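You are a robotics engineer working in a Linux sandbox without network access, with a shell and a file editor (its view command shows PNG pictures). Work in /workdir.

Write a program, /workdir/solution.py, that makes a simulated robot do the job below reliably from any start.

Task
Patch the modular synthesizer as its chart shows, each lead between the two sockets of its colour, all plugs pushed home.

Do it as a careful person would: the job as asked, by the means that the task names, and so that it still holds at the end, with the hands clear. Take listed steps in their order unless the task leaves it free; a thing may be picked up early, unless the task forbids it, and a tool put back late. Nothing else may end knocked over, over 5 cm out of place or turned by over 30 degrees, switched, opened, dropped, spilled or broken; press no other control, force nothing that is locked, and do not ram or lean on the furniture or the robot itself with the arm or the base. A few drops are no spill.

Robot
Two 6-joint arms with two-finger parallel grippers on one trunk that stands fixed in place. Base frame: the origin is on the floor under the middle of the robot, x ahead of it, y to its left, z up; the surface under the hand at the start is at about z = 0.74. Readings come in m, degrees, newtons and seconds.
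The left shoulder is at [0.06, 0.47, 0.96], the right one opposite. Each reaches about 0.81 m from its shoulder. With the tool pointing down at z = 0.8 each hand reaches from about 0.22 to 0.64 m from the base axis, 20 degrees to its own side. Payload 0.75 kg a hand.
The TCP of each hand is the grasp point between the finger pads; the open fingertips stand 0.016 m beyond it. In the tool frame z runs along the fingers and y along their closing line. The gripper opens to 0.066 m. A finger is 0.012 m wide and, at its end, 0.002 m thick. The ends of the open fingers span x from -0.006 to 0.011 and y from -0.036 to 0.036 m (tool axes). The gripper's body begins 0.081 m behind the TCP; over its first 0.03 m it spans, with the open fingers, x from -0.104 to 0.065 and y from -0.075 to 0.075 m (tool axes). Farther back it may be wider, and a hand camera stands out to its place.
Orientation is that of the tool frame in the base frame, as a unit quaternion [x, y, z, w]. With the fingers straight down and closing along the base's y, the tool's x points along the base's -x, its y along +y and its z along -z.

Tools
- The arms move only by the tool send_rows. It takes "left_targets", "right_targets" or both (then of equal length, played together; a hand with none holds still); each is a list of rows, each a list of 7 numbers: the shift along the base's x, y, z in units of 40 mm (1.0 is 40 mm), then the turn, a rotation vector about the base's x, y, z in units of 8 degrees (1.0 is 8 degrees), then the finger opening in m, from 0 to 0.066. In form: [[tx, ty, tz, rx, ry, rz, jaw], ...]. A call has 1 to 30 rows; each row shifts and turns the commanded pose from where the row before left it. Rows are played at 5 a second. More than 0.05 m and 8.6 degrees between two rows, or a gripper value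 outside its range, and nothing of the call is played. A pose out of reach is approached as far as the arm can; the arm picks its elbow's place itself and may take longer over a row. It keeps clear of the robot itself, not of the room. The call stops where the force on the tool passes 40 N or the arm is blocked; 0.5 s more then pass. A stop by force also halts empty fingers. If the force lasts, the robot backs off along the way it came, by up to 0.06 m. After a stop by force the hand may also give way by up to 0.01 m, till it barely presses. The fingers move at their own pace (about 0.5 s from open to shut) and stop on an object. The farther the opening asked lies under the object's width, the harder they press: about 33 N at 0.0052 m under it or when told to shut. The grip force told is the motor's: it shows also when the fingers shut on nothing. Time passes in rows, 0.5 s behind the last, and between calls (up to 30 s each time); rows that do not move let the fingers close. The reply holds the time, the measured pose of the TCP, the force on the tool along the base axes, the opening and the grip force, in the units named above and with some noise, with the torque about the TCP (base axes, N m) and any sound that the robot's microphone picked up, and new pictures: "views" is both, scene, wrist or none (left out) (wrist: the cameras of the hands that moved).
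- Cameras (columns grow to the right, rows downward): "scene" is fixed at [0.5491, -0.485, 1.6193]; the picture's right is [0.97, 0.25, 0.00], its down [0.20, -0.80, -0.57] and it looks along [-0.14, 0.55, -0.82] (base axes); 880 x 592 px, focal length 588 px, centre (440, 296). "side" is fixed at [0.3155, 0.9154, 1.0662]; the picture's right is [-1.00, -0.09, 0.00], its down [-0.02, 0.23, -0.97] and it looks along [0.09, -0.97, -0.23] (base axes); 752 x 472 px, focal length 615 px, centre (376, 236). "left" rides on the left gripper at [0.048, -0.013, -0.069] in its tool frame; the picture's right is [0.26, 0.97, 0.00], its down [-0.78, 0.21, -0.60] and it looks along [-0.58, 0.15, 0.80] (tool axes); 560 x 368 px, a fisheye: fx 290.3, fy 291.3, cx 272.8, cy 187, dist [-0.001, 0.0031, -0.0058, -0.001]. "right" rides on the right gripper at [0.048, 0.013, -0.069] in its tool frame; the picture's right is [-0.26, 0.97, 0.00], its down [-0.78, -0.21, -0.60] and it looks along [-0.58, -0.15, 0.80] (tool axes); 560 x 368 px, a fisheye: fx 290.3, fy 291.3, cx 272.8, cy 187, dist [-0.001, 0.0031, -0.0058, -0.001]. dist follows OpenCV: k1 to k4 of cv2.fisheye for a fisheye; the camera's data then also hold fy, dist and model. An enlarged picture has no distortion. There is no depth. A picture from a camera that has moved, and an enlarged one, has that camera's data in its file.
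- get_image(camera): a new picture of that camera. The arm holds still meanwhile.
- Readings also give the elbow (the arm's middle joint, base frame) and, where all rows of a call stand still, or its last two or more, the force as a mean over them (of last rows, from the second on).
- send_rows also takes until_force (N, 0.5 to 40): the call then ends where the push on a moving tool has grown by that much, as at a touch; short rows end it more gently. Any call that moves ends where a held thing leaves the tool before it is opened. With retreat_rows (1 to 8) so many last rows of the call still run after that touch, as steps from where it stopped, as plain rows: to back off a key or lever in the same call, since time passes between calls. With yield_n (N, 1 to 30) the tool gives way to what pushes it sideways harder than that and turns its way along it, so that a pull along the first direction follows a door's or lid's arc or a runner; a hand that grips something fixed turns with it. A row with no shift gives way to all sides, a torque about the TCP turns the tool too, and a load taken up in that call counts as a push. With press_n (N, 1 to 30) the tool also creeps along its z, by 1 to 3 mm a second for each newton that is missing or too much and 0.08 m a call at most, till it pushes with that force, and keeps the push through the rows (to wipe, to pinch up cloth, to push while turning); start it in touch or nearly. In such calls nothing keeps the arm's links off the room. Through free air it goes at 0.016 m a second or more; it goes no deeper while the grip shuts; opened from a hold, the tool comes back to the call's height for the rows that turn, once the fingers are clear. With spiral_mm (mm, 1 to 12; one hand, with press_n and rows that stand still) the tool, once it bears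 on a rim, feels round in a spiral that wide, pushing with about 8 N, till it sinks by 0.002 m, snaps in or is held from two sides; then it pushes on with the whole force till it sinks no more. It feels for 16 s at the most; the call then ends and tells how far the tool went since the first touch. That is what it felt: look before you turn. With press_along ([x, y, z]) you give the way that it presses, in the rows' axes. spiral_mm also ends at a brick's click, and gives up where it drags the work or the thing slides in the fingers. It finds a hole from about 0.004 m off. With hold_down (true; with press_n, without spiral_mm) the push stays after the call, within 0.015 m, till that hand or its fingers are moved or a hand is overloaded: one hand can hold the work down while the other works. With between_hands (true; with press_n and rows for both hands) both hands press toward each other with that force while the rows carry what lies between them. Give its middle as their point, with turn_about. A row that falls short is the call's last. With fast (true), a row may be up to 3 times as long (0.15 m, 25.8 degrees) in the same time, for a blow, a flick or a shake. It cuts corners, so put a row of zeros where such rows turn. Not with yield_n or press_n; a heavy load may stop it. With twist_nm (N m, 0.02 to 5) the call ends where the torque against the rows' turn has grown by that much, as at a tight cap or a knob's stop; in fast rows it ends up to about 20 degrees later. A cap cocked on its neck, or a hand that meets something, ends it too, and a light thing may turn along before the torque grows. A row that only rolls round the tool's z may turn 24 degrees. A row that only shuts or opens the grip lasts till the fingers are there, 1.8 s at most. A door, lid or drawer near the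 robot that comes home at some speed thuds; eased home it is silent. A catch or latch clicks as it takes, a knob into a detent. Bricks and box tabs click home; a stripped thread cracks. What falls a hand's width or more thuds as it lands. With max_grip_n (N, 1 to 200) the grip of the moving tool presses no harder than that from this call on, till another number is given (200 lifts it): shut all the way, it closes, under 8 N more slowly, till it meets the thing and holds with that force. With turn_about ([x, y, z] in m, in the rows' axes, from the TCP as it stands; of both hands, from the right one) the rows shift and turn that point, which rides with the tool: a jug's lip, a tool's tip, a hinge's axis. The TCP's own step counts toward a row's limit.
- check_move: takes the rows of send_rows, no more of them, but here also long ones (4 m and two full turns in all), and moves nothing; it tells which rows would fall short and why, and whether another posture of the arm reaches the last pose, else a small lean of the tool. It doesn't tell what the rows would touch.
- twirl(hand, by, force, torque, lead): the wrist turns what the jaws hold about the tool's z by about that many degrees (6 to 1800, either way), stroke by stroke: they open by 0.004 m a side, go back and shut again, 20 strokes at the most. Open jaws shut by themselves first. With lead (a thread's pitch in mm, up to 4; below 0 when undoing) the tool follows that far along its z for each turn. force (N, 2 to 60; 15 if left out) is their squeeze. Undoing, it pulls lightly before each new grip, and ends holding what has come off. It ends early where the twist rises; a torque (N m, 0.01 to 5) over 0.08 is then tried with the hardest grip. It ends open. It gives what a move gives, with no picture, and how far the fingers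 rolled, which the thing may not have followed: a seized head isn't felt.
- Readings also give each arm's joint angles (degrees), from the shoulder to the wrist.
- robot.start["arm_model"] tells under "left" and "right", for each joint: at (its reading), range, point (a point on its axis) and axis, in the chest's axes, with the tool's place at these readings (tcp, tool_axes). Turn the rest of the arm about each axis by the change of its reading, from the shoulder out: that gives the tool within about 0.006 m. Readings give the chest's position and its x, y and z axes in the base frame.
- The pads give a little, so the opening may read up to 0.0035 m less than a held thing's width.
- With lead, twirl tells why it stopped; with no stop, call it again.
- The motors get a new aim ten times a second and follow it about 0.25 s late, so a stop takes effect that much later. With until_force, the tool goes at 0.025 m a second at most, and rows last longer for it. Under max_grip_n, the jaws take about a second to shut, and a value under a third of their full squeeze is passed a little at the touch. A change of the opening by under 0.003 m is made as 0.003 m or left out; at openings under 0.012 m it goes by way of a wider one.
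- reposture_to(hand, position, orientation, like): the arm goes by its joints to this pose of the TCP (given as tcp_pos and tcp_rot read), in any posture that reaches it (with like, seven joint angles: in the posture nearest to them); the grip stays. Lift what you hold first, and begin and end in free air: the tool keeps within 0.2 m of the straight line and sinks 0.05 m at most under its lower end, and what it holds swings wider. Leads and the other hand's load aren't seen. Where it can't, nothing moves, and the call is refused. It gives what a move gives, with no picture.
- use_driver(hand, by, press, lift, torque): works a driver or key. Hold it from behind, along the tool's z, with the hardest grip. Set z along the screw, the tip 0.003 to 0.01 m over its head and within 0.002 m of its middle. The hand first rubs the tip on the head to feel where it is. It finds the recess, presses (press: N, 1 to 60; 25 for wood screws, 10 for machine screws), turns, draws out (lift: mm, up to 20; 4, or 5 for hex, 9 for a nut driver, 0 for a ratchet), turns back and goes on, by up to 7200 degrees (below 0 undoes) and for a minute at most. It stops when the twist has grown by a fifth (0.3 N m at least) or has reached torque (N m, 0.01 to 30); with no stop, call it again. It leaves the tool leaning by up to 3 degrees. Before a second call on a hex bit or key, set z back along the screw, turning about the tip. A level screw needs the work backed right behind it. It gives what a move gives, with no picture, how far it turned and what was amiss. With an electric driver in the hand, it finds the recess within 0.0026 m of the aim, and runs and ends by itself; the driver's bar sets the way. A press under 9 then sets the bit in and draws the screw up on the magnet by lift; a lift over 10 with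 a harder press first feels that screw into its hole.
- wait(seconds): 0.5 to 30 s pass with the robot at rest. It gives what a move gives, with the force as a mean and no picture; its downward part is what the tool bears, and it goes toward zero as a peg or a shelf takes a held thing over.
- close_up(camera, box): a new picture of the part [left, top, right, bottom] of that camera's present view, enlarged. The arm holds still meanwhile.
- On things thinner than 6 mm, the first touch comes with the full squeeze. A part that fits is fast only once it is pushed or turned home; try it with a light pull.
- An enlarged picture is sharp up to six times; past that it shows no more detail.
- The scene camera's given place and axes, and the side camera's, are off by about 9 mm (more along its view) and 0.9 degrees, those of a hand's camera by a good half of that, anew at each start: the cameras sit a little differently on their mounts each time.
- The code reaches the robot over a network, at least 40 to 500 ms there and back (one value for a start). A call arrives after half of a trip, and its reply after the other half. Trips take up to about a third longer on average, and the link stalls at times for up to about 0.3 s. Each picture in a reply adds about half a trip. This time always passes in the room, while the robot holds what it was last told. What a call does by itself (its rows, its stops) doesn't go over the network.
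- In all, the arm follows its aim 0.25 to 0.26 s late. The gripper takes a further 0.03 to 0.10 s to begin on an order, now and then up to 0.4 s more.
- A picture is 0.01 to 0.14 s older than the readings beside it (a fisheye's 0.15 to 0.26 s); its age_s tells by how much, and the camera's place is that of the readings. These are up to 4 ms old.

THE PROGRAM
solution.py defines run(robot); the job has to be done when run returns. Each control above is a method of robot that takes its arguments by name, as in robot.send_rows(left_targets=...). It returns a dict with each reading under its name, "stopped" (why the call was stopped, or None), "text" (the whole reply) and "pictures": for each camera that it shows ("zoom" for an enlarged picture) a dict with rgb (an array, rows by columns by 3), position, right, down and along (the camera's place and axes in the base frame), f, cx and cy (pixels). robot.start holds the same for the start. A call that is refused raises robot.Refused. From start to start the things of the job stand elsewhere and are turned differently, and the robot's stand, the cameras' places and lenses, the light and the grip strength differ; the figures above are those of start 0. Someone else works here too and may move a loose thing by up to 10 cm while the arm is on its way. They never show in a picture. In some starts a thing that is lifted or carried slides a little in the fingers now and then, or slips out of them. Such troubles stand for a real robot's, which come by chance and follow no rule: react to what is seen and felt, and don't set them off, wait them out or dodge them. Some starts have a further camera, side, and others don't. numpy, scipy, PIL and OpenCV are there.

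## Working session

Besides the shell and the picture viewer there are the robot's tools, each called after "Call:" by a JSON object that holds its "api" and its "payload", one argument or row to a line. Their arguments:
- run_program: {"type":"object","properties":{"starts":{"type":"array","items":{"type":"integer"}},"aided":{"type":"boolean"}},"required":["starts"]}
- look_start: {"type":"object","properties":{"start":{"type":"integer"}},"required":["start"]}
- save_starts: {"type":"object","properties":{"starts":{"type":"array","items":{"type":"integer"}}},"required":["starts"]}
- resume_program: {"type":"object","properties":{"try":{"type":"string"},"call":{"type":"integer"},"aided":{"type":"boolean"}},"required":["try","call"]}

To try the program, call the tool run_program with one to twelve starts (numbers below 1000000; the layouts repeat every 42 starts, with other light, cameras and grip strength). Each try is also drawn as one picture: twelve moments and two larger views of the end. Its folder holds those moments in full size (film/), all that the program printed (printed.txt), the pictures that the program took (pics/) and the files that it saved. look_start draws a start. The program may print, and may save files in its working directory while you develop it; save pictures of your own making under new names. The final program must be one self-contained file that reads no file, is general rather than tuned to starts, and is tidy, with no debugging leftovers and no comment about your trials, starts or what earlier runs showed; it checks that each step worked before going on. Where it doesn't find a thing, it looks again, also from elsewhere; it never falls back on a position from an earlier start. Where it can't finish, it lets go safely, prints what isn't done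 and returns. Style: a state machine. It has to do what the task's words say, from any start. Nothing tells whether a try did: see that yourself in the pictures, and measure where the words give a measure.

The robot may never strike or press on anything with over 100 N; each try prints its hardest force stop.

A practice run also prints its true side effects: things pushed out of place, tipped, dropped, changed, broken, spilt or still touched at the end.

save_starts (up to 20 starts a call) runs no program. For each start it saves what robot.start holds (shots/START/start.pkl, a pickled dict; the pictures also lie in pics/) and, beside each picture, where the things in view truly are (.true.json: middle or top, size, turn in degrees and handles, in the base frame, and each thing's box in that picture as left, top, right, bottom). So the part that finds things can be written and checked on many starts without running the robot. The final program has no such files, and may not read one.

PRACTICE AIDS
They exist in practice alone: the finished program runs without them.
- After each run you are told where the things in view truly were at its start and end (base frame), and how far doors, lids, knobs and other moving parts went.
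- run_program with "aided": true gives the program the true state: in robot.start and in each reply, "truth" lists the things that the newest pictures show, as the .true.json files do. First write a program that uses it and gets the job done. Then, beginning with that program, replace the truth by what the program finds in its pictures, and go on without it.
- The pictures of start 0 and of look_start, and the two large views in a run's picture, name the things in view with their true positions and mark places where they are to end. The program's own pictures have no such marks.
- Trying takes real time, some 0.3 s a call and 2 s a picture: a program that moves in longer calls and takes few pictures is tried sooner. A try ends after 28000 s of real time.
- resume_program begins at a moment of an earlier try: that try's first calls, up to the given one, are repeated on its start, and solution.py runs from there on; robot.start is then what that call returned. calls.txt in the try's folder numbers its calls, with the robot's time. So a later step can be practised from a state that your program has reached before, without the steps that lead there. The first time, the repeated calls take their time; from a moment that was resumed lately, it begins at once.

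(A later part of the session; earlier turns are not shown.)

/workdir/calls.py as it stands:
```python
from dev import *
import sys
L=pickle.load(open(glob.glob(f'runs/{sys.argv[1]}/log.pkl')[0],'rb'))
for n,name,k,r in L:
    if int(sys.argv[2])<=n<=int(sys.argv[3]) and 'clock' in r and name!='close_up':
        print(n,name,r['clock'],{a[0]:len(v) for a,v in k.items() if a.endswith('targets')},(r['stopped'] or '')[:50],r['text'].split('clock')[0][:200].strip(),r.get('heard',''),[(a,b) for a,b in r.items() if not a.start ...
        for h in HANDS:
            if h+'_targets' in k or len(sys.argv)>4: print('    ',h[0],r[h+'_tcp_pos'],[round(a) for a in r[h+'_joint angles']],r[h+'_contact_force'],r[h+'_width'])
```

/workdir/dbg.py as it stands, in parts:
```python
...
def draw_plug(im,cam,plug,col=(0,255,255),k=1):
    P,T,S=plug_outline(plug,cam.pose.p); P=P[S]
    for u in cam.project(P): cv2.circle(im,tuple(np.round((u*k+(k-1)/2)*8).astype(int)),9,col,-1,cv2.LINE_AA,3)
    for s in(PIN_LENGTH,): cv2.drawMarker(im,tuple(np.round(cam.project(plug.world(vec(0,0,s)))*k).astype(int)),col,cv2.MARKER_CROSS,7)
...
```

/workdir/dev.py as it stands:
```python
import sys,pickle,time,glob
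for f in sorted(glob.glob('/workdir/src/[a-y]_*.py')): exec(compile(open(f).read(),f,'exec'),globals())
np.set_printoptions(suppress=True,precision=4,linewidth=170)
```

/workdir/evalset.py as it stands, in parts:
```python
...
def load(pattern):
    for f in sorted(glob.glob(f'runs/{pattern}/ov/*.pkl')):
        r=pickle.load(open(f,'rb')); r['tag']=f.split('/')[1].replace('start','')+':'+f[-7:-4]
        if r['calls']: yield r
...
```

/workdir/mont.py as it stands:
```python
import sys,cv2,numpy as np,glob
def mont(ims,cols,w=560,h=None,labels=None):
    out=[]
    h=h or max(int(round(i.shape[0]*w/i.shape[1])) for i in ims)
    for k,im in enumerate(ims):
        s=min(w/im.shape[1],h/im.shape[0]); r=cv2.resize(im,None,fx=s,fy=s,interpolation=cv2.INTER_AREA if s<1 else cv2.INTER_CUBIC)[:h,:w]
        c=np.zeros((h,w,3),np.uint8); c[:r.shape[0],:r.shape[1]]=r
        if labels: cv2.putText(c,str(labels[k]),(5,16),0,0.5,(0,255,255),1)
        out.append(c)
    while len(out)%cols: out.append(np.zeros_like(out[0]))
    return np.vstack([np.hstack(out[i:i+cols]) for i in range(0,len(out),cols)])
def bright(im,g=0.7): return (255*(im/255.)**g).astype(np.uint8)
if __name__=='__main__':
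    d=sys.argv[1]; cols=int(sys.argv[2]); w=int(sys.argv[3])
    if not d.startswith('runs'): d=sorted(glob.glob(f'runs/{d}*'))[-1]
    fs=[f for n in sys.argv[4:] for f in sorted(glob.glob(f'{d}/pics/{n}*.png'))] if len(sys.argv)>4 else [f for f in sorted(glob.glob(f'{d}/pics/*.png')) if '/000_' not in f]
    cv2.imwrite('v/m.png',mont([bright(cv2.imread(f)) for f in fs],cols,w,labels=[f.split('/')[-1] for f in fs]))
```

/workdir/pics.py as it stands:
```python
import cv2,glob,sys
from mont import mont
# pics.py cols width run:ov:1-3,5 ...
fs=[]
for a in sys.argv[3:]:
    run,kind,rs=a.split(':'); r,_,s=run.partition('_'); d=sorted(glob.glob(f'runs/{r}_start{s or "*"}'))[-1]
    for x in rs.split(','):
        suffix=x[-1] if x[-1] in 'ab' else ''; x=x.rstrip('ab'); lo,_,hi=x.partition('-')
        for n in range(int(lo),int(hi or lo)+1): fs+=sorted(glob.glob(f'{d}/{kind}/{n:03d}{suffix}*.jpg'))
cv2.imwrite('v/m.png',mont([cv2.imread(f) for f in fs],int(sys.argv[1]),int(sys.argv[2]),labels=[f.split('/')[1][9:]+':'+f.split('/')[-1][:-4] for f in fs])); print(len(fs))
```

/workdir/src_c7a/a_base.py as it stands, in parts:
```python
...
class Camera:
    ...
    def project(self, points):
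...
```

```bash
cd /workdir && python3 calls.py 028_start16 172 184 both; sed -n '/^163 catch/,/^!! 228/p' runs/028_start16/notes.txt | head -50; python3 pics.py 4 420 028_16:ov:64-66,68-70,81,85 028_16:pk:67a,67b
```

```text
172 wait 339.4 {}    []
     l [0.4706, 0.0098, 0.9738] [42, 33, 0, 67, 28, 50, -10] [-5.7, 4.4, 0.2] 0.0661
     r [0.4413, -0.067, 1.244] [26, 31, 0, 53, 98, 85, 40] [-0.6, 0.3, -0.6] 0.0049
174 send_rows 341.8 {'l': 5}    []
     l [0.497, -0.0177, 0.9551] [42, 43, 0, 53, 27, 53, -7] [-12.9, 12.6, -1.6] 0.0661
     r [0.4413, -0.067, 1.2439] [26, 31, 0, 53, 98, 85, 40] [-0.9, -1.5, 0.5] 0.0049
176 send_rows 343.6 {'l': 3}    []
     l [0.5017, -0.0176, 0.9553] [41, 44, 0, 52, 27, 53, -8] [-14.6, 12.3, -2.9] 0.0661
     r [0.4413, -0.0669, 1.2438] [26, 31, 0, 53, 98, 85, 40] [0.3, 0.0, -0.5] 0.0049
178 send_rows 345.7 {'l': 2}    []
     l [0.5039, -0.0163, 0.9549] [41, 44, 0, 52, 28, 53, -9] [-1.3, 1.8, 1.1] 0.013
     r [0.4412, -0.0667, 1.2436] [26, 31, 0, 53, 98, 85, 40] [-0.7, -0.7, 0.2] 0.0049
179 send_rows 347.2 {'l': 8} stopped in row 5 (left hand): the force on the too   [('stops so far', '1, the hardest at 40 N')]
     l [0.4828, 0.0063, 0.9385] [41, 38, 0, 63, 29, 51, -11] [-9.3, 8.1, 0.1] 0.0126
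     r [0.4422, -0.0644, 1.2352] [26, 32, 0, 54, 98, 85, 41] [2.2, 0.1, -2.4] 0.0049
182 send_rows 354.6 {'l': 17, 'r': 17}    [('stops so far', '1, the hardest at 40 N')]
     l [0.5188, 0.0238, 0.9496] [40, 41, 0, 54, 16, 56, -11] [-17.3, 5.1, -4.6] 0.0126
     r [0.4157, -0.0805, 1.0449] [30, 27, 0, 70, 53, 81, 20] [15.9, 8.0, 2.0] 0.0049
183 send_rows 358.8 {'l': 18, 'r': 18}    [('stops so far', '1, the hardest at 40 N')]
     l [0.5588, 0.0168, 0.933] [42, 49, 0, 44, 0, 54, -3] [-0.6, -3.8, 2.1] 0.0126
     r [0.4234, -0.1742, 0.9736] [34, 22, 0, 78, 12, 80, -1] [12.1, 7.5, 1.4] 0.0049
163 catch purple t=305 real=376
    60 catch 0.0 [435 -69.5 1242] [476 -6.2 920] -44.5 30.0
    61 hanging off by [16.4 -15.7 9.7] [-0.04 -0.10 -0.99] 0.70
    62 watch [0.00 0.00 0.00] 0.71
    63 watch [-0.01 0.01 -0.15] 0.73
    64 watch [-0.16 -0.13 -0.11] 0.72
    65 take 0.0 [2.9 -1.6 -0.3] 0.56
    66 take 0.0 [0.91 -0.96 0.98] 0.53
    66 width 13.0
!! 179 catch: stopped in row 5 (left hand): the force on the tool passed its limit at 40 N (the readings are from after the stop); the commanded pose is now the measured one
181 recover purple t=347 real=446
181 insert purple t=347 real=446
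    67 insert (2, 0) 0.0 heading -44.5 [-125 -186 156]
    68 held left [16.7 -0.5 26.4] 34.8 0.19 12.6
184 find_hole purple t=359 real=474
    69 held left [17.1 0.1 26.9] 36.3 0.19 12.6
    69 tip [10.6 15.8 10.2] rings 1.5 panel [-0.6 0.9 2.8]
    70 held left [17.2 0.2 26.8] 36.5 0.20 12.6
    70 tip [5.1 6.5 9.4] rings 1.5 panel [-0.2 1.0 2.8]
    71 held left [17.4 0.2 27.0] 37.7 0.22 12.6
    71 tip [4.5 3.0 5.1] rings 1.3 panel [-0.3 1.0 2.9]
    72 held left [17.4 0.2 27.2] 38.3 0.21 12.6
    72 tip [-1.1 1.8 4.5] rings 1.1 panel [-0.3 1.1 2.9]
    73 held left [17.2 0.2 28.2] 36.0 0.21 12.6
    73 tip [0.0 -0.8 -2.2] rings 0.7 panel [-0.3 0.6 2.8]
    74 held left [17.3 0.2 28.2] 36.7 0.18 12.6
    74 tip [0.3 -0.9 -2.5] rings 0.7 panel [-0.1 0.8 2.7]
    75 held left [17.1 0.2 28.7] 36.2 0.18 12.6
    75 tip [2.0 0.1 11.5] rings 1.5 panel [-0.2 1.1 2.6]
    76 held left [17.1 0.2 28.6] 36.3 0.17 12.6
    76 tip [0.2 -0.6 -2.4] rings 0.7 panel [-0.2 0.7 2.8]
    77 held left [17.4 0.2 28.5] 37.7 0.16 12.6
    77 tip [0.6 -0.9 -2.8] rings 0.6 panel [-0.0 0.9 2.7]
    78 held left [16.5 0.2 29.2] 35.0 0.23 12.6
    78 tip [-0.4 -0.2 -2.1] rings 0.8 panel [-0.1 0.9 3.1]
    79 held left [16.6 0.1 29.2] 35.5 0.18 12.6
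    79 tip [-0.1 -0.3 -2.3] rings 0.7 panel [-0.2 1.0 2.8]
    80 held left [16.9 -0.0 28.9] 39.3 0.24 12.6
    80 tip [-2.7 2.4 2.0] rings 0.8 panel [0.0 0.9 3.1]
    81 held left [17.4 0.1 29.2] 39.7 0.16 12.6
    81 tip [0.4 -0.8 -4.5] rings 0.6 panel [-0.3 0.9 3.0]
    82 held left [17.9 0.2 29.2] 42.5 0.17 12.6
    82 tip [1.0 -0.8 -5.0] rings 0.5 panel [0.0 0.7 2.7]
    83 held left [17.6 0.0 29.2] 43.2 0.16 12.6
    83 tip [-1.6 2.4 0.8] rings 1.2 panel [-0.4 0.9 3.0]
    84 held left [17.5 0.1 30.2] 42.8 0.23 12.6
    84 tip [0.4 0.1 -4.3] rings 1.0 panel [-0.2 0.8 3.0]
    85 held left [18.3 0.3 29.8] 46.1 0.23 12.6
    85 tip [0.5 0.2 -6.4] rings 0.9 panel [-0.0 0.8 2.6]
    86 held left [19.0 0.4 29.1] 49.4 0.29 12.6
10
```

View /workdir/v/m.png

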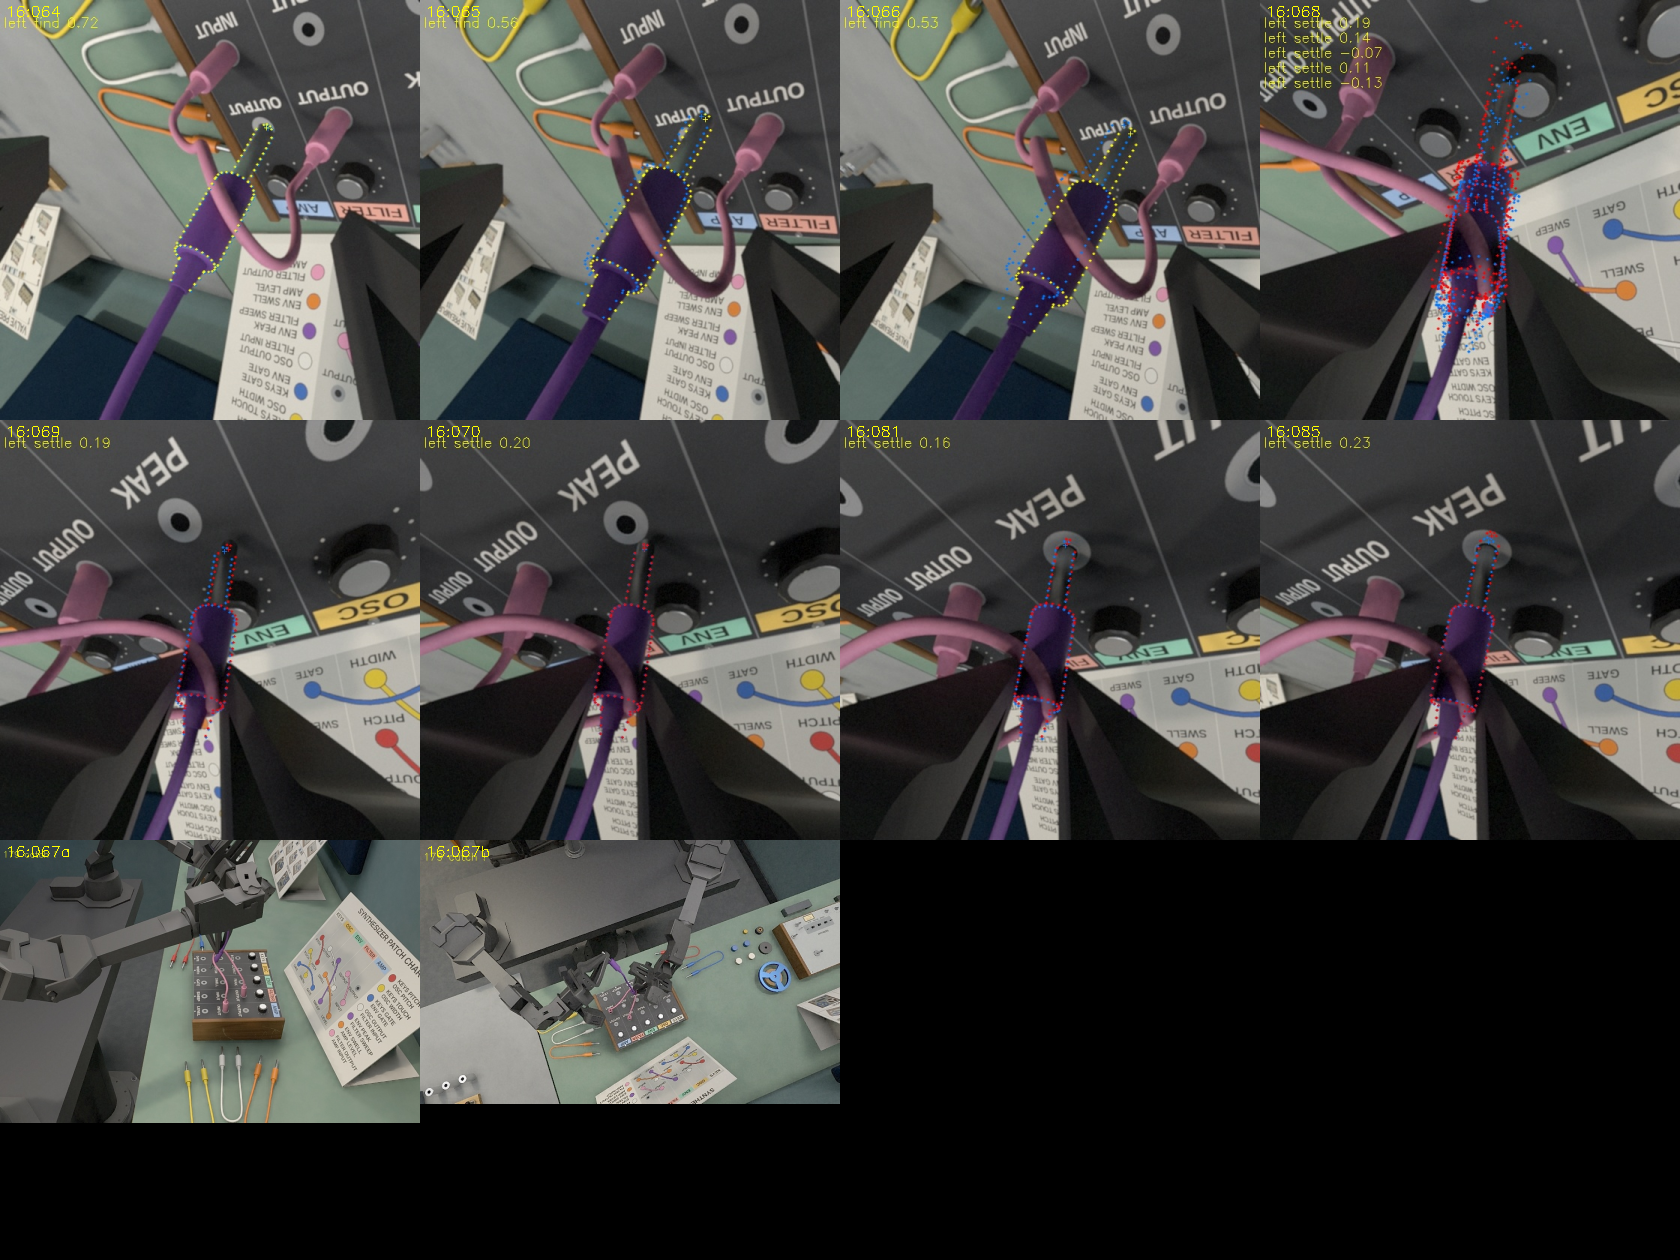

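```bash
cd /workdir && sed -n '/^292 push/,/^345 find/p' runs/028_start16/notes.txt | head -50; grep -n -A6 '^!! 391\|^!! 448\|^!! 502' runs/028_start16/notes.txt | cut -c1-110; python3 pics.py 4 420 028_16:ov:130-134,148,174,198,199 028_16:pk:159a,159b,209a
```

```text
292 push_home purple t=494 real=746
   114 push 16 [-1.1 0.5 13.3] 0
   114 push 21 [-1.0 0.4 12.8] 0
   114 push 24 [-1.0 0.4 12.1] 0
   114 push 27 [-0.9 0.3 6.0] 0
   114 push 30 [-1.5 0.9 -2.2] 1
   115 after [-0.74 0.22 0.55] 0.66
   115 climb 0 [-0.5 0.2 1.5]
   115 climb 0 [-0.5 0.4 1.8]
   115 climb 0 [-1.7 1.9 -2.2]
306 pick white t=513 real=765
   119 lying
   122 lying [490 -192 746 88.5 64.6] [530 -221 745 -91.0 55.8]
   123 lying [530 -192 746 87.7 63.8] [489 -192 746 87.6 62.8]
   123 pick right pin 0.0 inserter left ((3, 1), (1, 0))
   124 take 55.0 [-2.4 6.0 -52.4] 0.92
   125 take 20.0 [1.4 -0.9 -20.7] 0.24
   126 take 0.0 [-0.1 -1.4 0.2] 0.58
   126 width 4.9
   127 held right [-13.9 -0.0 5.3] 67.9 0.06 4.9
325 catch white t=559 real=803
   127 catch 0.0 [289 -77.7 1279] [370 -101 974] -53.1 34.0
   128 hanging off by [9.7 4.8 18.3] [-0.07 -0.02 -1.00] 0.49
   129 watch [0.00 0.00 0.00] 0.49
   130 watch [-0.35 0.17 -0.18] 0.50
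   131 watch [-0.34 0.23 -0.21] 0.49
   132 take 0.0 [2.5 -1.7 2.6] 0.00
   133 take 0.0 [-0.9 1.9 -0.6] 0.00
   133 width 12.6
   134 held left [14.6 -0.0 24.0] 33.2 0.02 12.6
342 insert white t=596 real=845
   134 insert (3, 1) 0.0 heading -50.5 [-75.2 -196 108]
   135 held left [14.6 -0.0 24.0] 33.2 -0.01 12.6
345 find_hole white t=608 real=867
305:!! 391 find_hole: the pin does not find the hole
306-393 recover white t=651 real=979
307-   159 climb 0 [1.2 -2.0 11.8]
308-   159 climb 25 [-0.7 0.7 5.2]
309-   159 climb 25 [0.1 0.2 7.6]
310-   159 climb 25 [-1.5 1.4 1.3]
311-398 insert white t=660 real=993
--
363:!! 448 find_hole: the pin does not find the hole
364-450 recover white t=715 real=1111
365-   185 climb 0 [1.0 -1.8 15.4]
366-   185 climb 25 [1.8 -1.9 16.0]
367-455 insert white t=726 real=1131
368-   185 insert (3, 1) 0.0 heading -34.8 [-92.1 -192 112]
369-   186 held left [13.0 -0.4 19.9] 45.4 0.12 12.8
--
415:!! 502 find_hole: the pin does not find the hole
416-504 recover white t=780 real=1241
417-   209 climb 0 [0.5 -2.5 11.7]
418-   209 climb 25 [0.2 0.2 6.1]
419-   209 climb 25 [2.0 3.8 2.9]
420-   209 climb 25 [-0.2 1.3 1.5]
421-509 catch white t=789 real=1253
12
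```

View /workdir/v/m.png

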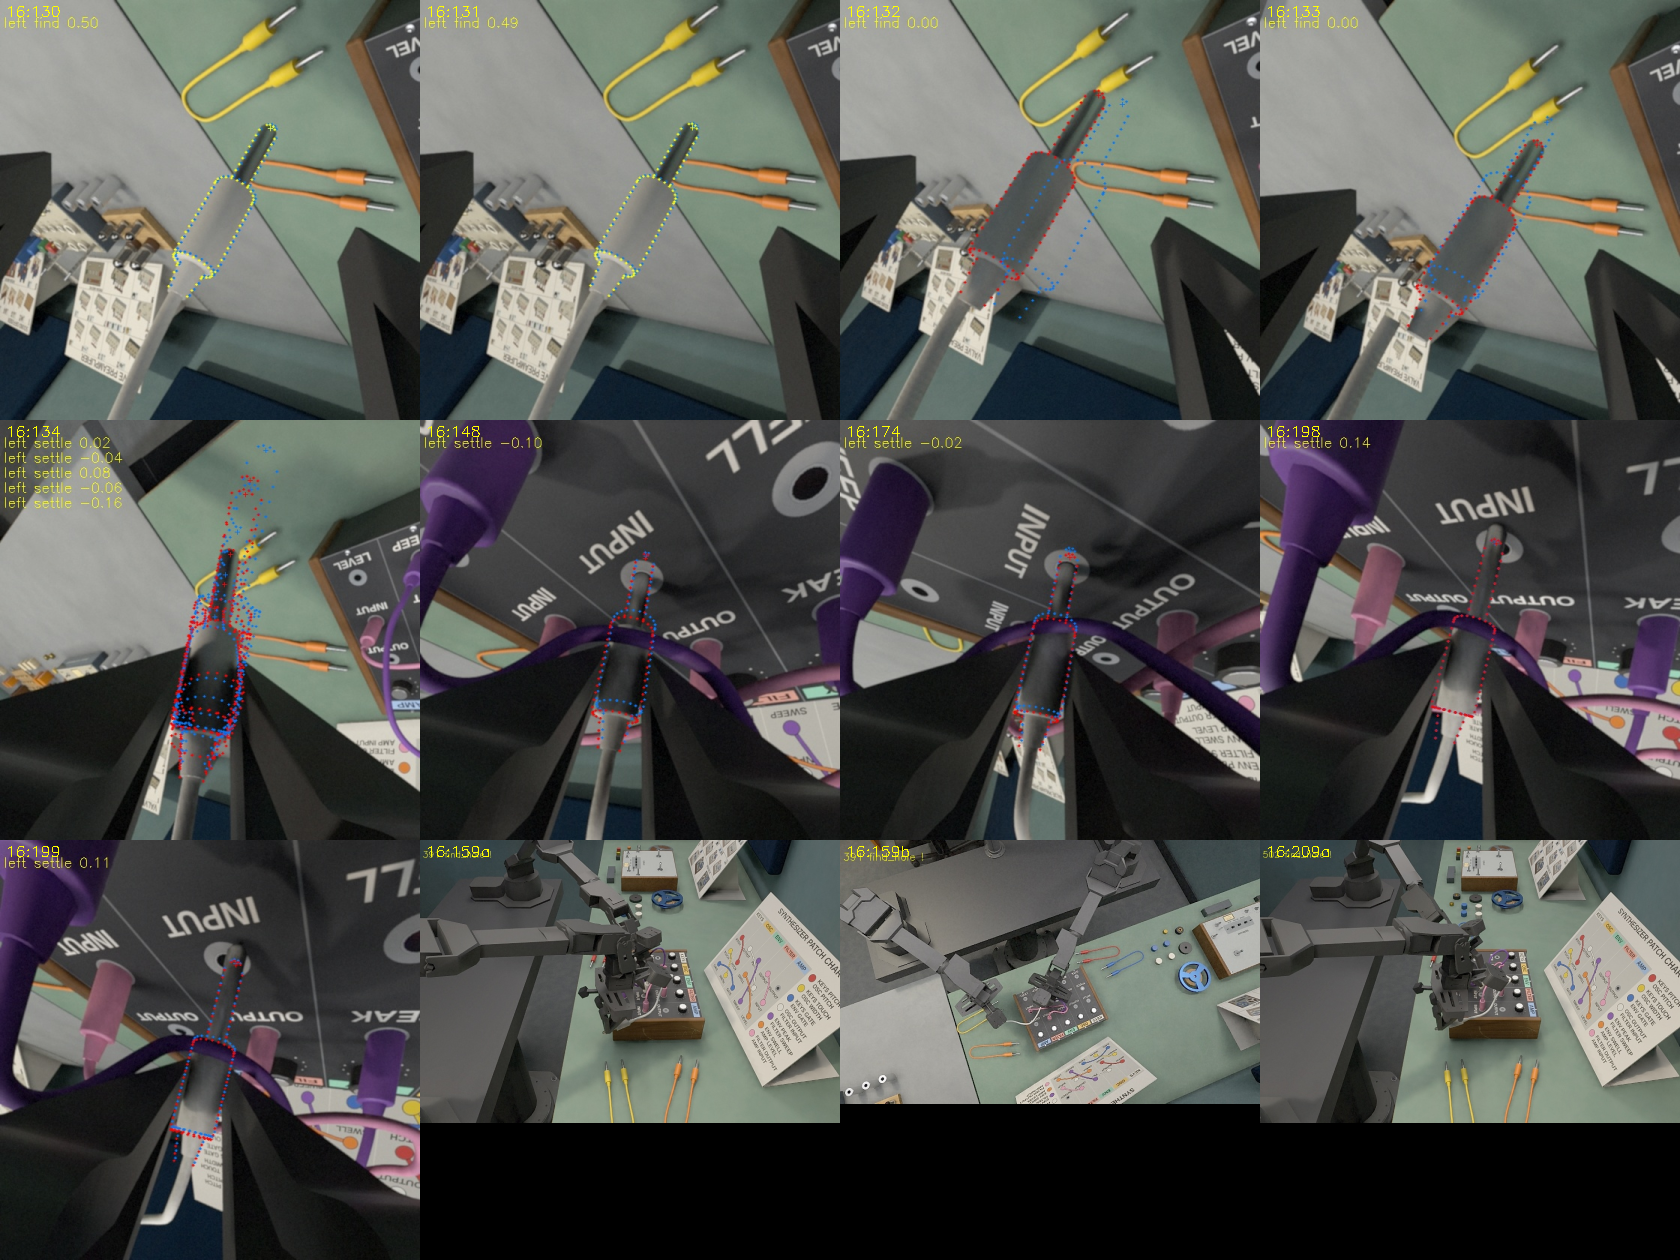

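```bash
cd /workdir && cat dbg.py; cat > t47.py <<'EOF'
from dbg import *
import sys,collections
class Refused(Exception): pass
S=collections.defaultdict(list); items=[]
for f in sorted(glob.glob('runs/028*/ov/*.pkl')):
    r=pickle.load(open(f,'rb'))
    if r['hand'].hold=='barrel' and r['calls'] and r['calls'][0][0]=='settle':
        m=r['calls'][0][3][1]; S[r['colour'],f.split('/')[1][4:]].append(m)
for c in PALETTE:
    print(c,' '.join(f"{k[1]}:{np.percentile(v,10):.2f}/{np.median(v):.2f}({len(v)})" for k,v in S.items() if k[0]==c))
EOF
python3 t47.py
```

```text
from dev import *
from mont import mont,bright
from types import SimpleNamespace as NS
def draw_plug(im,cam,plug,col=(0,255,255),k=1):
    P,T,S=plug_outline(plug,cam.pose.p); P=P[S]
    for u in cam.project(P): cv2.circle(im,tuple(np.round((u*k+(k-1)/2)*8).astype(int)),9,col,-1,cv2.LINE_AA,3)
    for s in(PIN_LENGTH,): cv2.drawMarker(im,tuple(np.round(cam.project(plug.world(vec(0,0,s)))*k).astype(int)),col,cv2.MARKER_CROSS,7)
def fake_hand(last,n,shift=np.zeros(3)):
    return NS(name=n,pose=Pose(last[n+'_tcp_pos'],Rotation.from_quat(last[n+'_tcp_rot']).as_matrix()),width=last[n+'_width'],gains=np.ones(3,np.float32))
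red start16:0.37/0.44(15) start2:0.32/0.41(17) start4:0.32/0.50(15) start6:0.24/0.29(21) start7:0.31/0.47(20) start8:0.34/0.44(14)
orange start16:0.39/0.52(26) start2:0.46/0.54(15) start4:0.42/0.50(12) start6:0.39/0.55(14) start7:0.42/0.59(14) start8:0.46/0.54(16)
yellow start16:0.43/0.50(19) start2:0.45/0.48(18) start4:0.42/0.53(13) start6:0.24/0.29(24) start8:0.44/0.61(24)
pink start16:0.39/0.47(16) start2:0.30/0.37(23) start4:0.35/0.51(14) start6:0.50/0.59(17) start7:0.39/0.50(23) start8:0.52/0.58(16)
purple start16:0.16/0.25(41) start2:0.12/0.25(16) start4:0.31/0.38(18) start6:0.43/0.54(14) start7:0.28/0.34(15) start8:0.37/0.48(12)
blue start16:0.40/0.49(14) start2:0.37/0.42(14) start4:0.35/0.44(15) start6:0.21/0.34(18) start8:0.25/0.37(18)
white start16:-0.09/0.01(90) start2:0.07/0.18(17) start4:0.13/0.28(13) start6:-0.03/0.04(20) start7:0.16/0.23(18) start8:0.12/0.22(25)
```

```bash
cd /workdir && cat > t48.py <<'EOF'
from dbg import *
import sys,collections
class Refused(Exception): pass
ims=[];lab=[]
for s in (16,2,4,6,7,8):
    L=[]
    for f in sorted(glob.glob(f'runs/028_start{s}/ov/*.pkl')):
        r=pickle.load(open(f,'rb'))
        if r['colour']=='white' and r['hand'].hold=='barrel' and r['calls'] and r['calls'][0][0]=='settle' and len(r['calls'])==1 and r['floor']>0: L.append(r)
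    for r in (L[1],L[-4]):
        cam=r['cam']; p,m=r['calls'][0][3]; uv=cam.project(p.p).astype(int)
        im=bright(cam.rgb[:,:,::-1]).copy(); im=cv2.resize(im,None,fx=2,fy=2,interpolation=cv2.INTER_CUBIC); 
        x,y=uv*2; a=im[max(y-260,0):y+340,max(x-130,0):x+110].copy(); draw_plug(im,cam,p,k=2); b=im[max(y-260,0):y+340,max(x-130,0):x+110]
        ims.append(np.hstack([a,b])); lab.append(f'{s}:{r["n"]} {m:.2f}')
cv2.imwrite('v/m.png',mont(ims,4,480,labels=lab))
EOF
python3 t48.py
```

```text
(no output)
```

View /workdir/v/m.png

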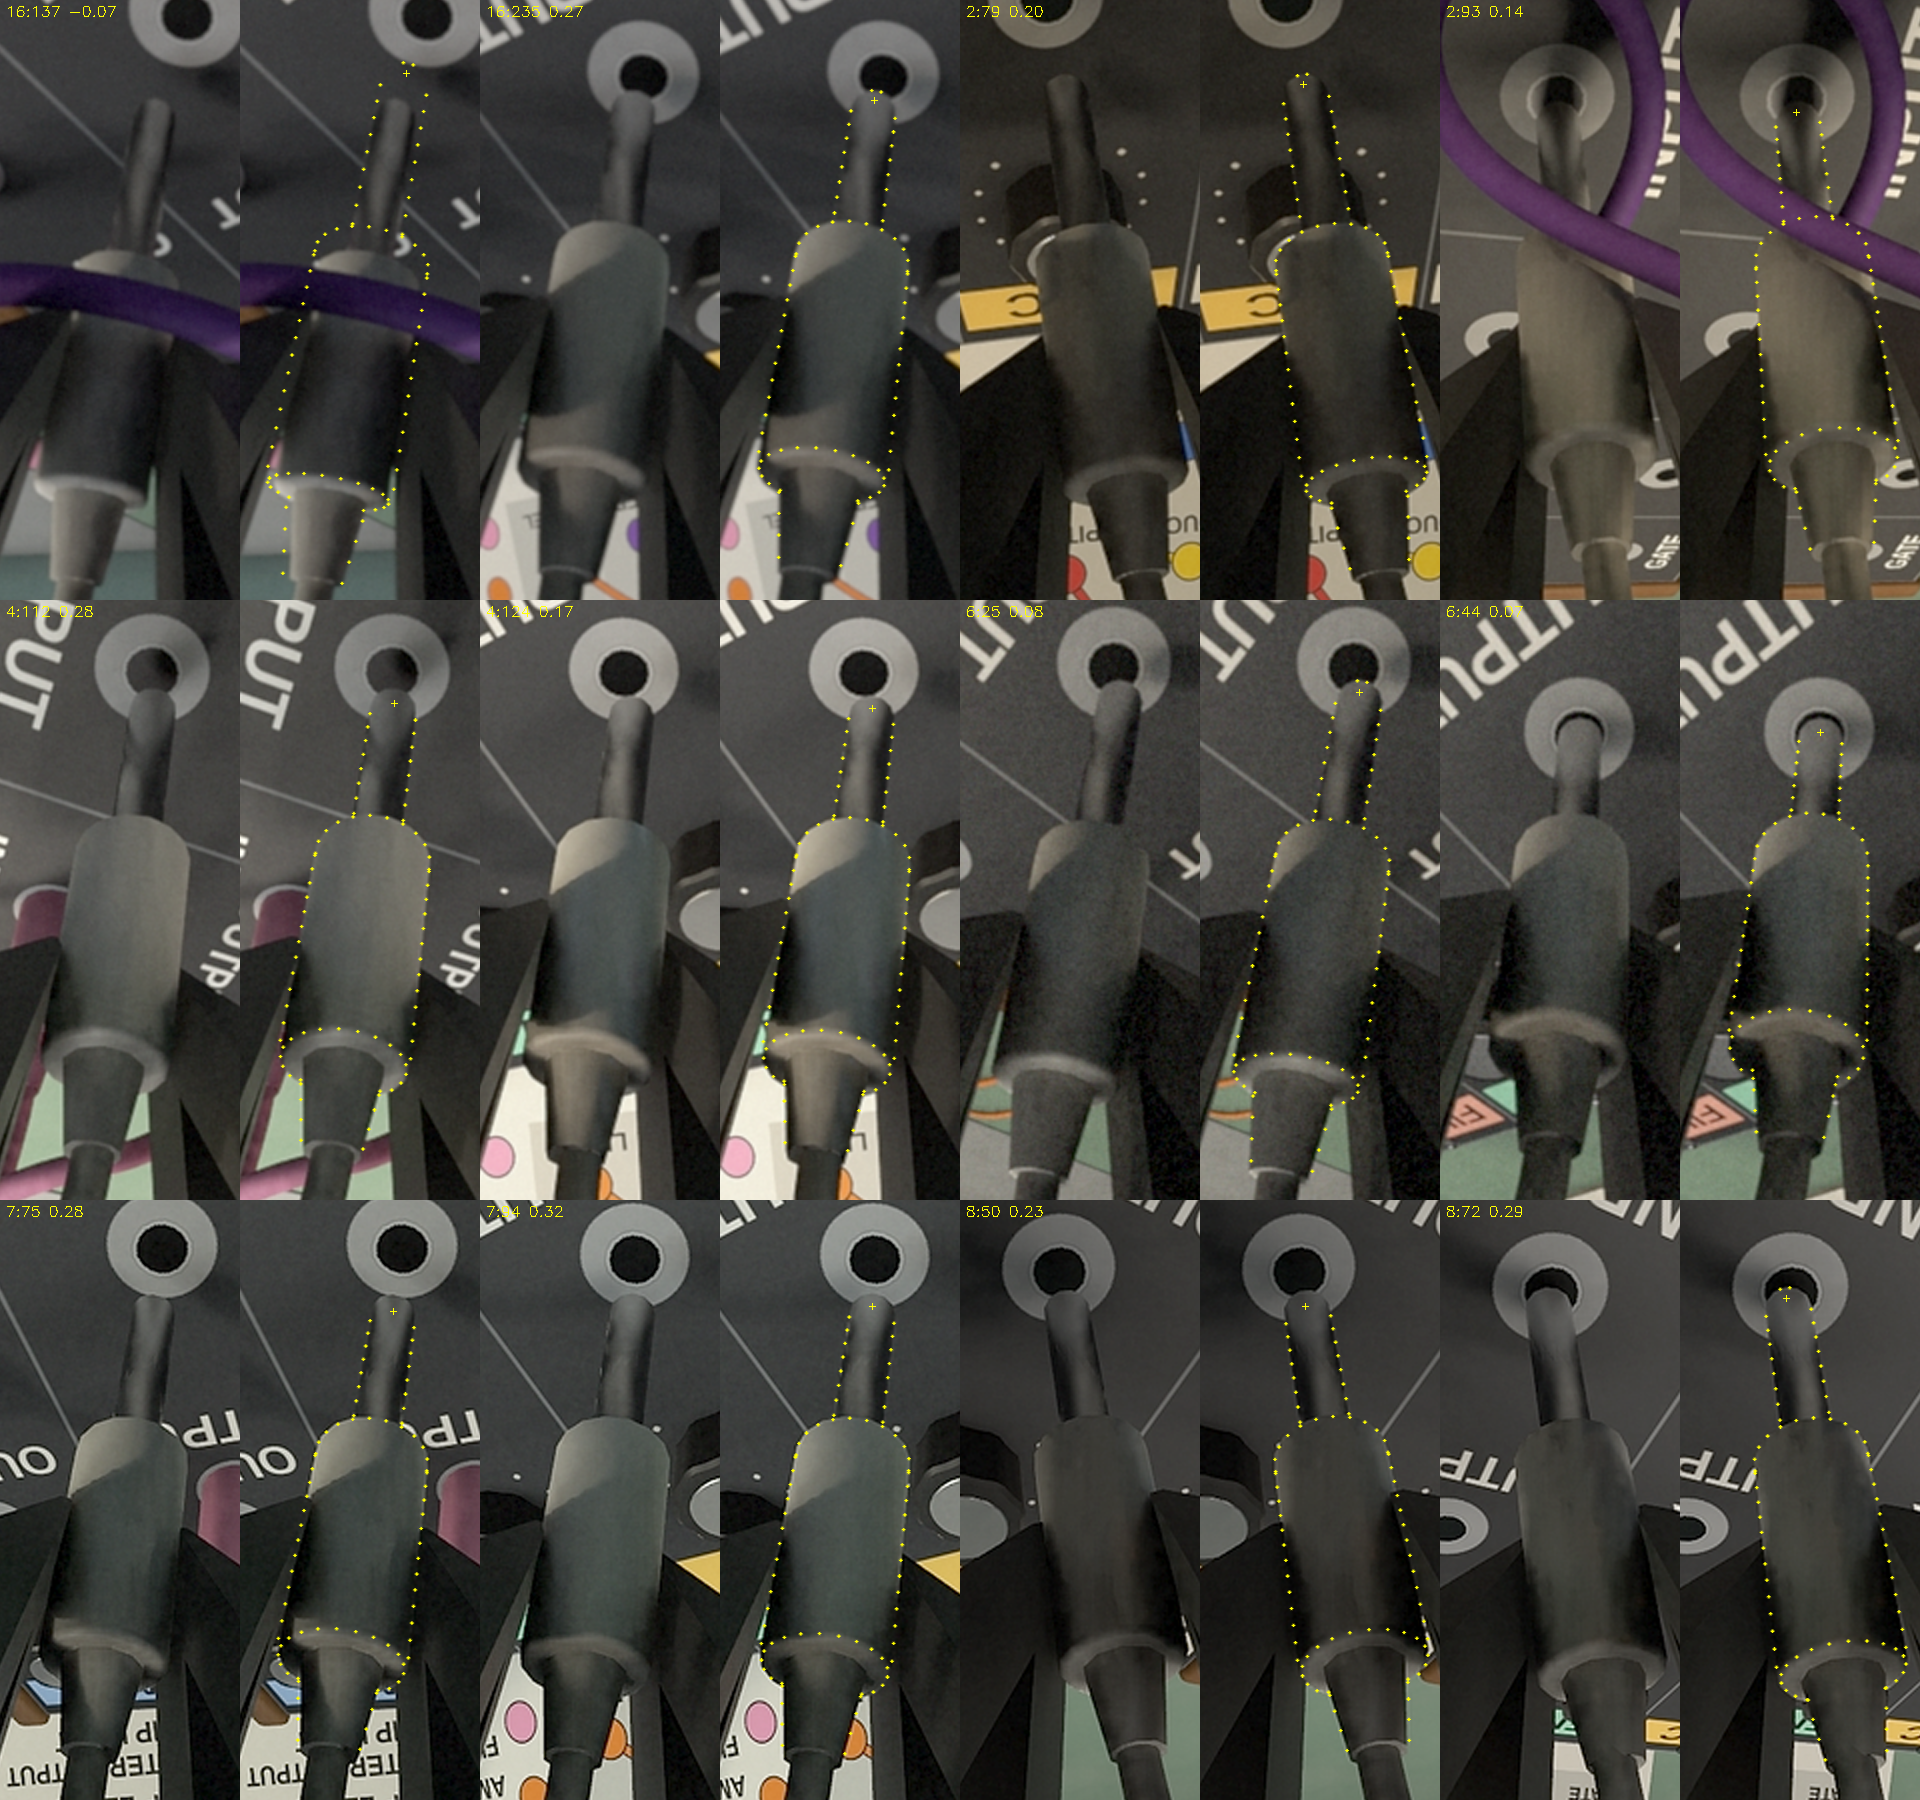

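```bash
cd /workdir && sed -n '/^2[3-9][0-9] /,/^340/p' runs/028_start2/notes.txt | grep -v 'push \|climb' | head -60 | cut -c1-110; python3 pics.py 5 380 028_2:ov:88-98,103,107-108 028_2:pk:109a
```

```text
239 hand_over white t=440 real=614
    84 held left [-14.4 -0.0 10.1] 96.4 0.05 4.8
    84 pass 0.0 [364 129 988] [-0.72 0.70 -0.01]
    85 seen off by [3.1 -0.7 2.3] -1.7
    86 take 20.0 [1.8 -0.7 -18.0] 0.77
    87 take 0.0 [-0.46 0.81 0.03] 0.67
    87 width 12.5
    88 held right [11.6 -0.4 24.8] 23.7 0.64 12.5
251 insert white t=461 real=649
    88 insert (3, 1) 0.0 heading 120.6 [40.1 -80.5 129]
    89 held right [11.3 -0.2 24.6] 21.7 0.31 12.5
255 find_hole white t=477 real=673
    90 held right [12.0 -0.0 24.3] 24.0 0.18 12.5
    90 tip [0.4 -5.6 15.0] rings 1.8 panel [-1.4 4.2 3.2]
    91 held right [12.1 0.1 24.2] 24.4 0.14 12.5
    91 tip [1.1 -1.7 10.5] rings 1.6 panel [-1.3 4.4 3.6]
    92 held right [11.8 0.1 24.2] 23.4 0.10 12.5
    92 tip [0.39 0.67 1.08] rings 1.2 panel [-1.2 4.4 3.4]
    93 held right [11.5 0.1 24.0] 22.7 0.14 12.5
    93 tip [0.16 1.12 1.25] rings 1.2 panel [-1.0 4.3 3.3]
    94 held right [11.2 0.0 23.7] 22.5 0.18 12.5
    94 tip [-0.6 -1.9 0.6] rings 1.2 panel [-1.2 4.1 3.6]
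    95 held right [11.4 -0.0 23.6] 23.5 0.08 12.5
    95 tip [0.4 -2.0 -9.2] rings 1.0 panel [-1.3 4.2 3.5]
    96 held right [11.5 -0.1 23.6] 23.6 0.03 12.5
    96 tip [0.6 -2.2 -14.9] rings 0.8 panel [-1.4 4.8 3.4]
269 push_home white t=490 real=703
!! 275 push_home: stopped in row 4 (right hand): the force on the tool passed its limit at 40 N (the readings 
277 recover white t=501 real=724
279 push_home white t=504 real=728
    98 after [0.6 -1.2 4.9] 0.20
!! 289 push_home: the plug is not home
291 recover white t=524 real=765
295 regrip white t=530 real=768
   101 take 0.0 [-1.9 0.7 -2.5] 0.29
   102 take 0.0 [-0.94 0.90 -0.85] 0.30
   102 width 12.5
301 push_home white t=535 real=778
   103 after [1.1 -1.4 5.2] 0.32
!! 311 push_home: the plug is not home
313 recover white t=551 real=804
317 regrip white t=556 real=806
   106 take 0.0 [0.02 1.22 -0.81] 0.25
   106 width 12.5
321 push_home white t=560 real=813
   107 after [1.1 -3.0 2.4] 0.31
335 pick pink t=578 real=838
   109 lying [706 185 745 -55.9 90.1] [670 162 744 -58.4 85.2]
   109 pick left pin 12.3 inserter right ((3, 0), (4, 1))
   110 take 55.0 [1.8 -0.2 -46.8] 0.97
   111 take 20.0 [2.7 0.8 -19.7] 0.66
   112 take 0.0 [0.1 1.1 -1.8] 0.58
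   112 width 4.9
   113 held left [15.8 0.2 1.7] -40.7 0.61 4.9
350 catch pink t=611 real=869
   113 catch 4.2 [354 -64.0 1234] [327 13.8 926] 102.1 27.0
   114 hanging off by [8.9 16.4 17.4] [0.09 -0.01 -1.00] 1.25
   115 watch [0.00 0.00 0.00] 1.12
   116 watch [0.18 -0.02 0.02] 1.11
   117 watch [0.17 -0.03 -0.02] 1.10
12
```

View /workdir/v/m.png

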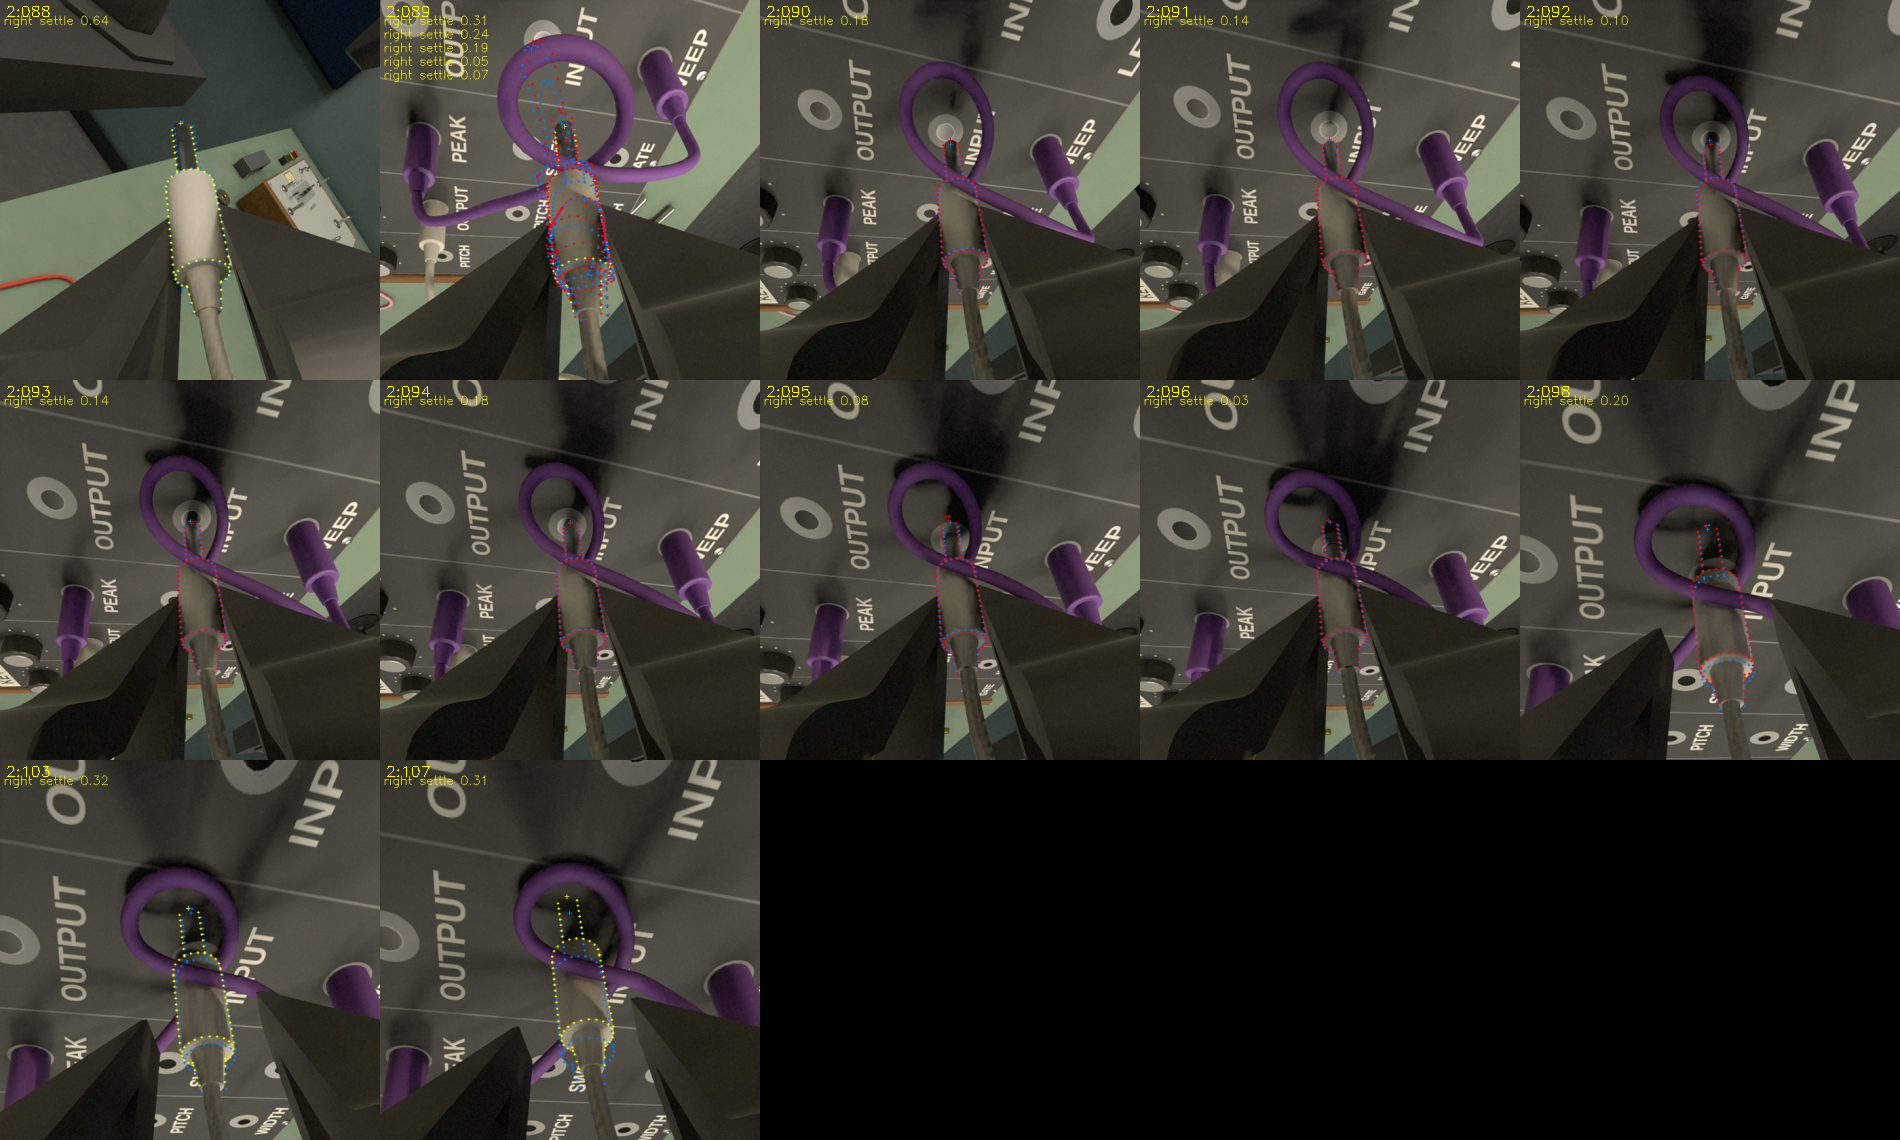

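```bash
cd /workdir && for s in 2 4 6 8 16 7; do ls runs/028_start$s/pk | tail -2 | tr '\n' ' '; done; ls runs/028_start2 runs/028_start2/film; python3 - <<'EOF'
import cv2,glob
from mont import mont
ims=[];lab=[]
for s in (2,4,6,8):
    for f in sorted(glob.glob(f'runs/028_start{s}/film/*'))[-2:]:
        im=cv2.imread(f); print(f,im.shape); ims.append(im); lab.append(f)
cv2.imwrite('v/m.png',mont(ims,2,900,labels=lab))
EOF
```

```text
341a.jpg 341b.jpg 278a.jpg 278b.jpg 336a.jpg 336b.jpg 328a.jpg 328b.jpg 424a.jpg 424b.jpg 265a.jpg 265b.jpg runs/028_start2:
calls.txt
cp
film
film.png
log.pkl
notes.txt
ov
pics
pk
printed.txt
solution.py

runs/028_start2/film:
00_0s.png
01_39s.png
02_108s.png
03_166s.png
04_269s.png
05_390s.png
06_599s.png
07_822s.png
08_1020s.png
09_1194s.png
10_1474s.png
11_1690s.png
runs/028_start2/film/10_1474s.png (400, 640, 3)
runs/028_start2/film/11_1690s.png (400, 640, 3)
runs/028_start4/film/10_1207s.png (400, 640, 3)
runs/028_start4/film/11_1364s.png (400, 640, 3)
runs/028_start6/film/10_1463s.png (400, 640, 3)
runs/028_start6/film/11_1713s.png (400, 640, 3)
runs/028_start8/film/10_1336s.png (400, 640, 3)
runs/028_start8/film/11_1483s.png (400, 640, 3)
```

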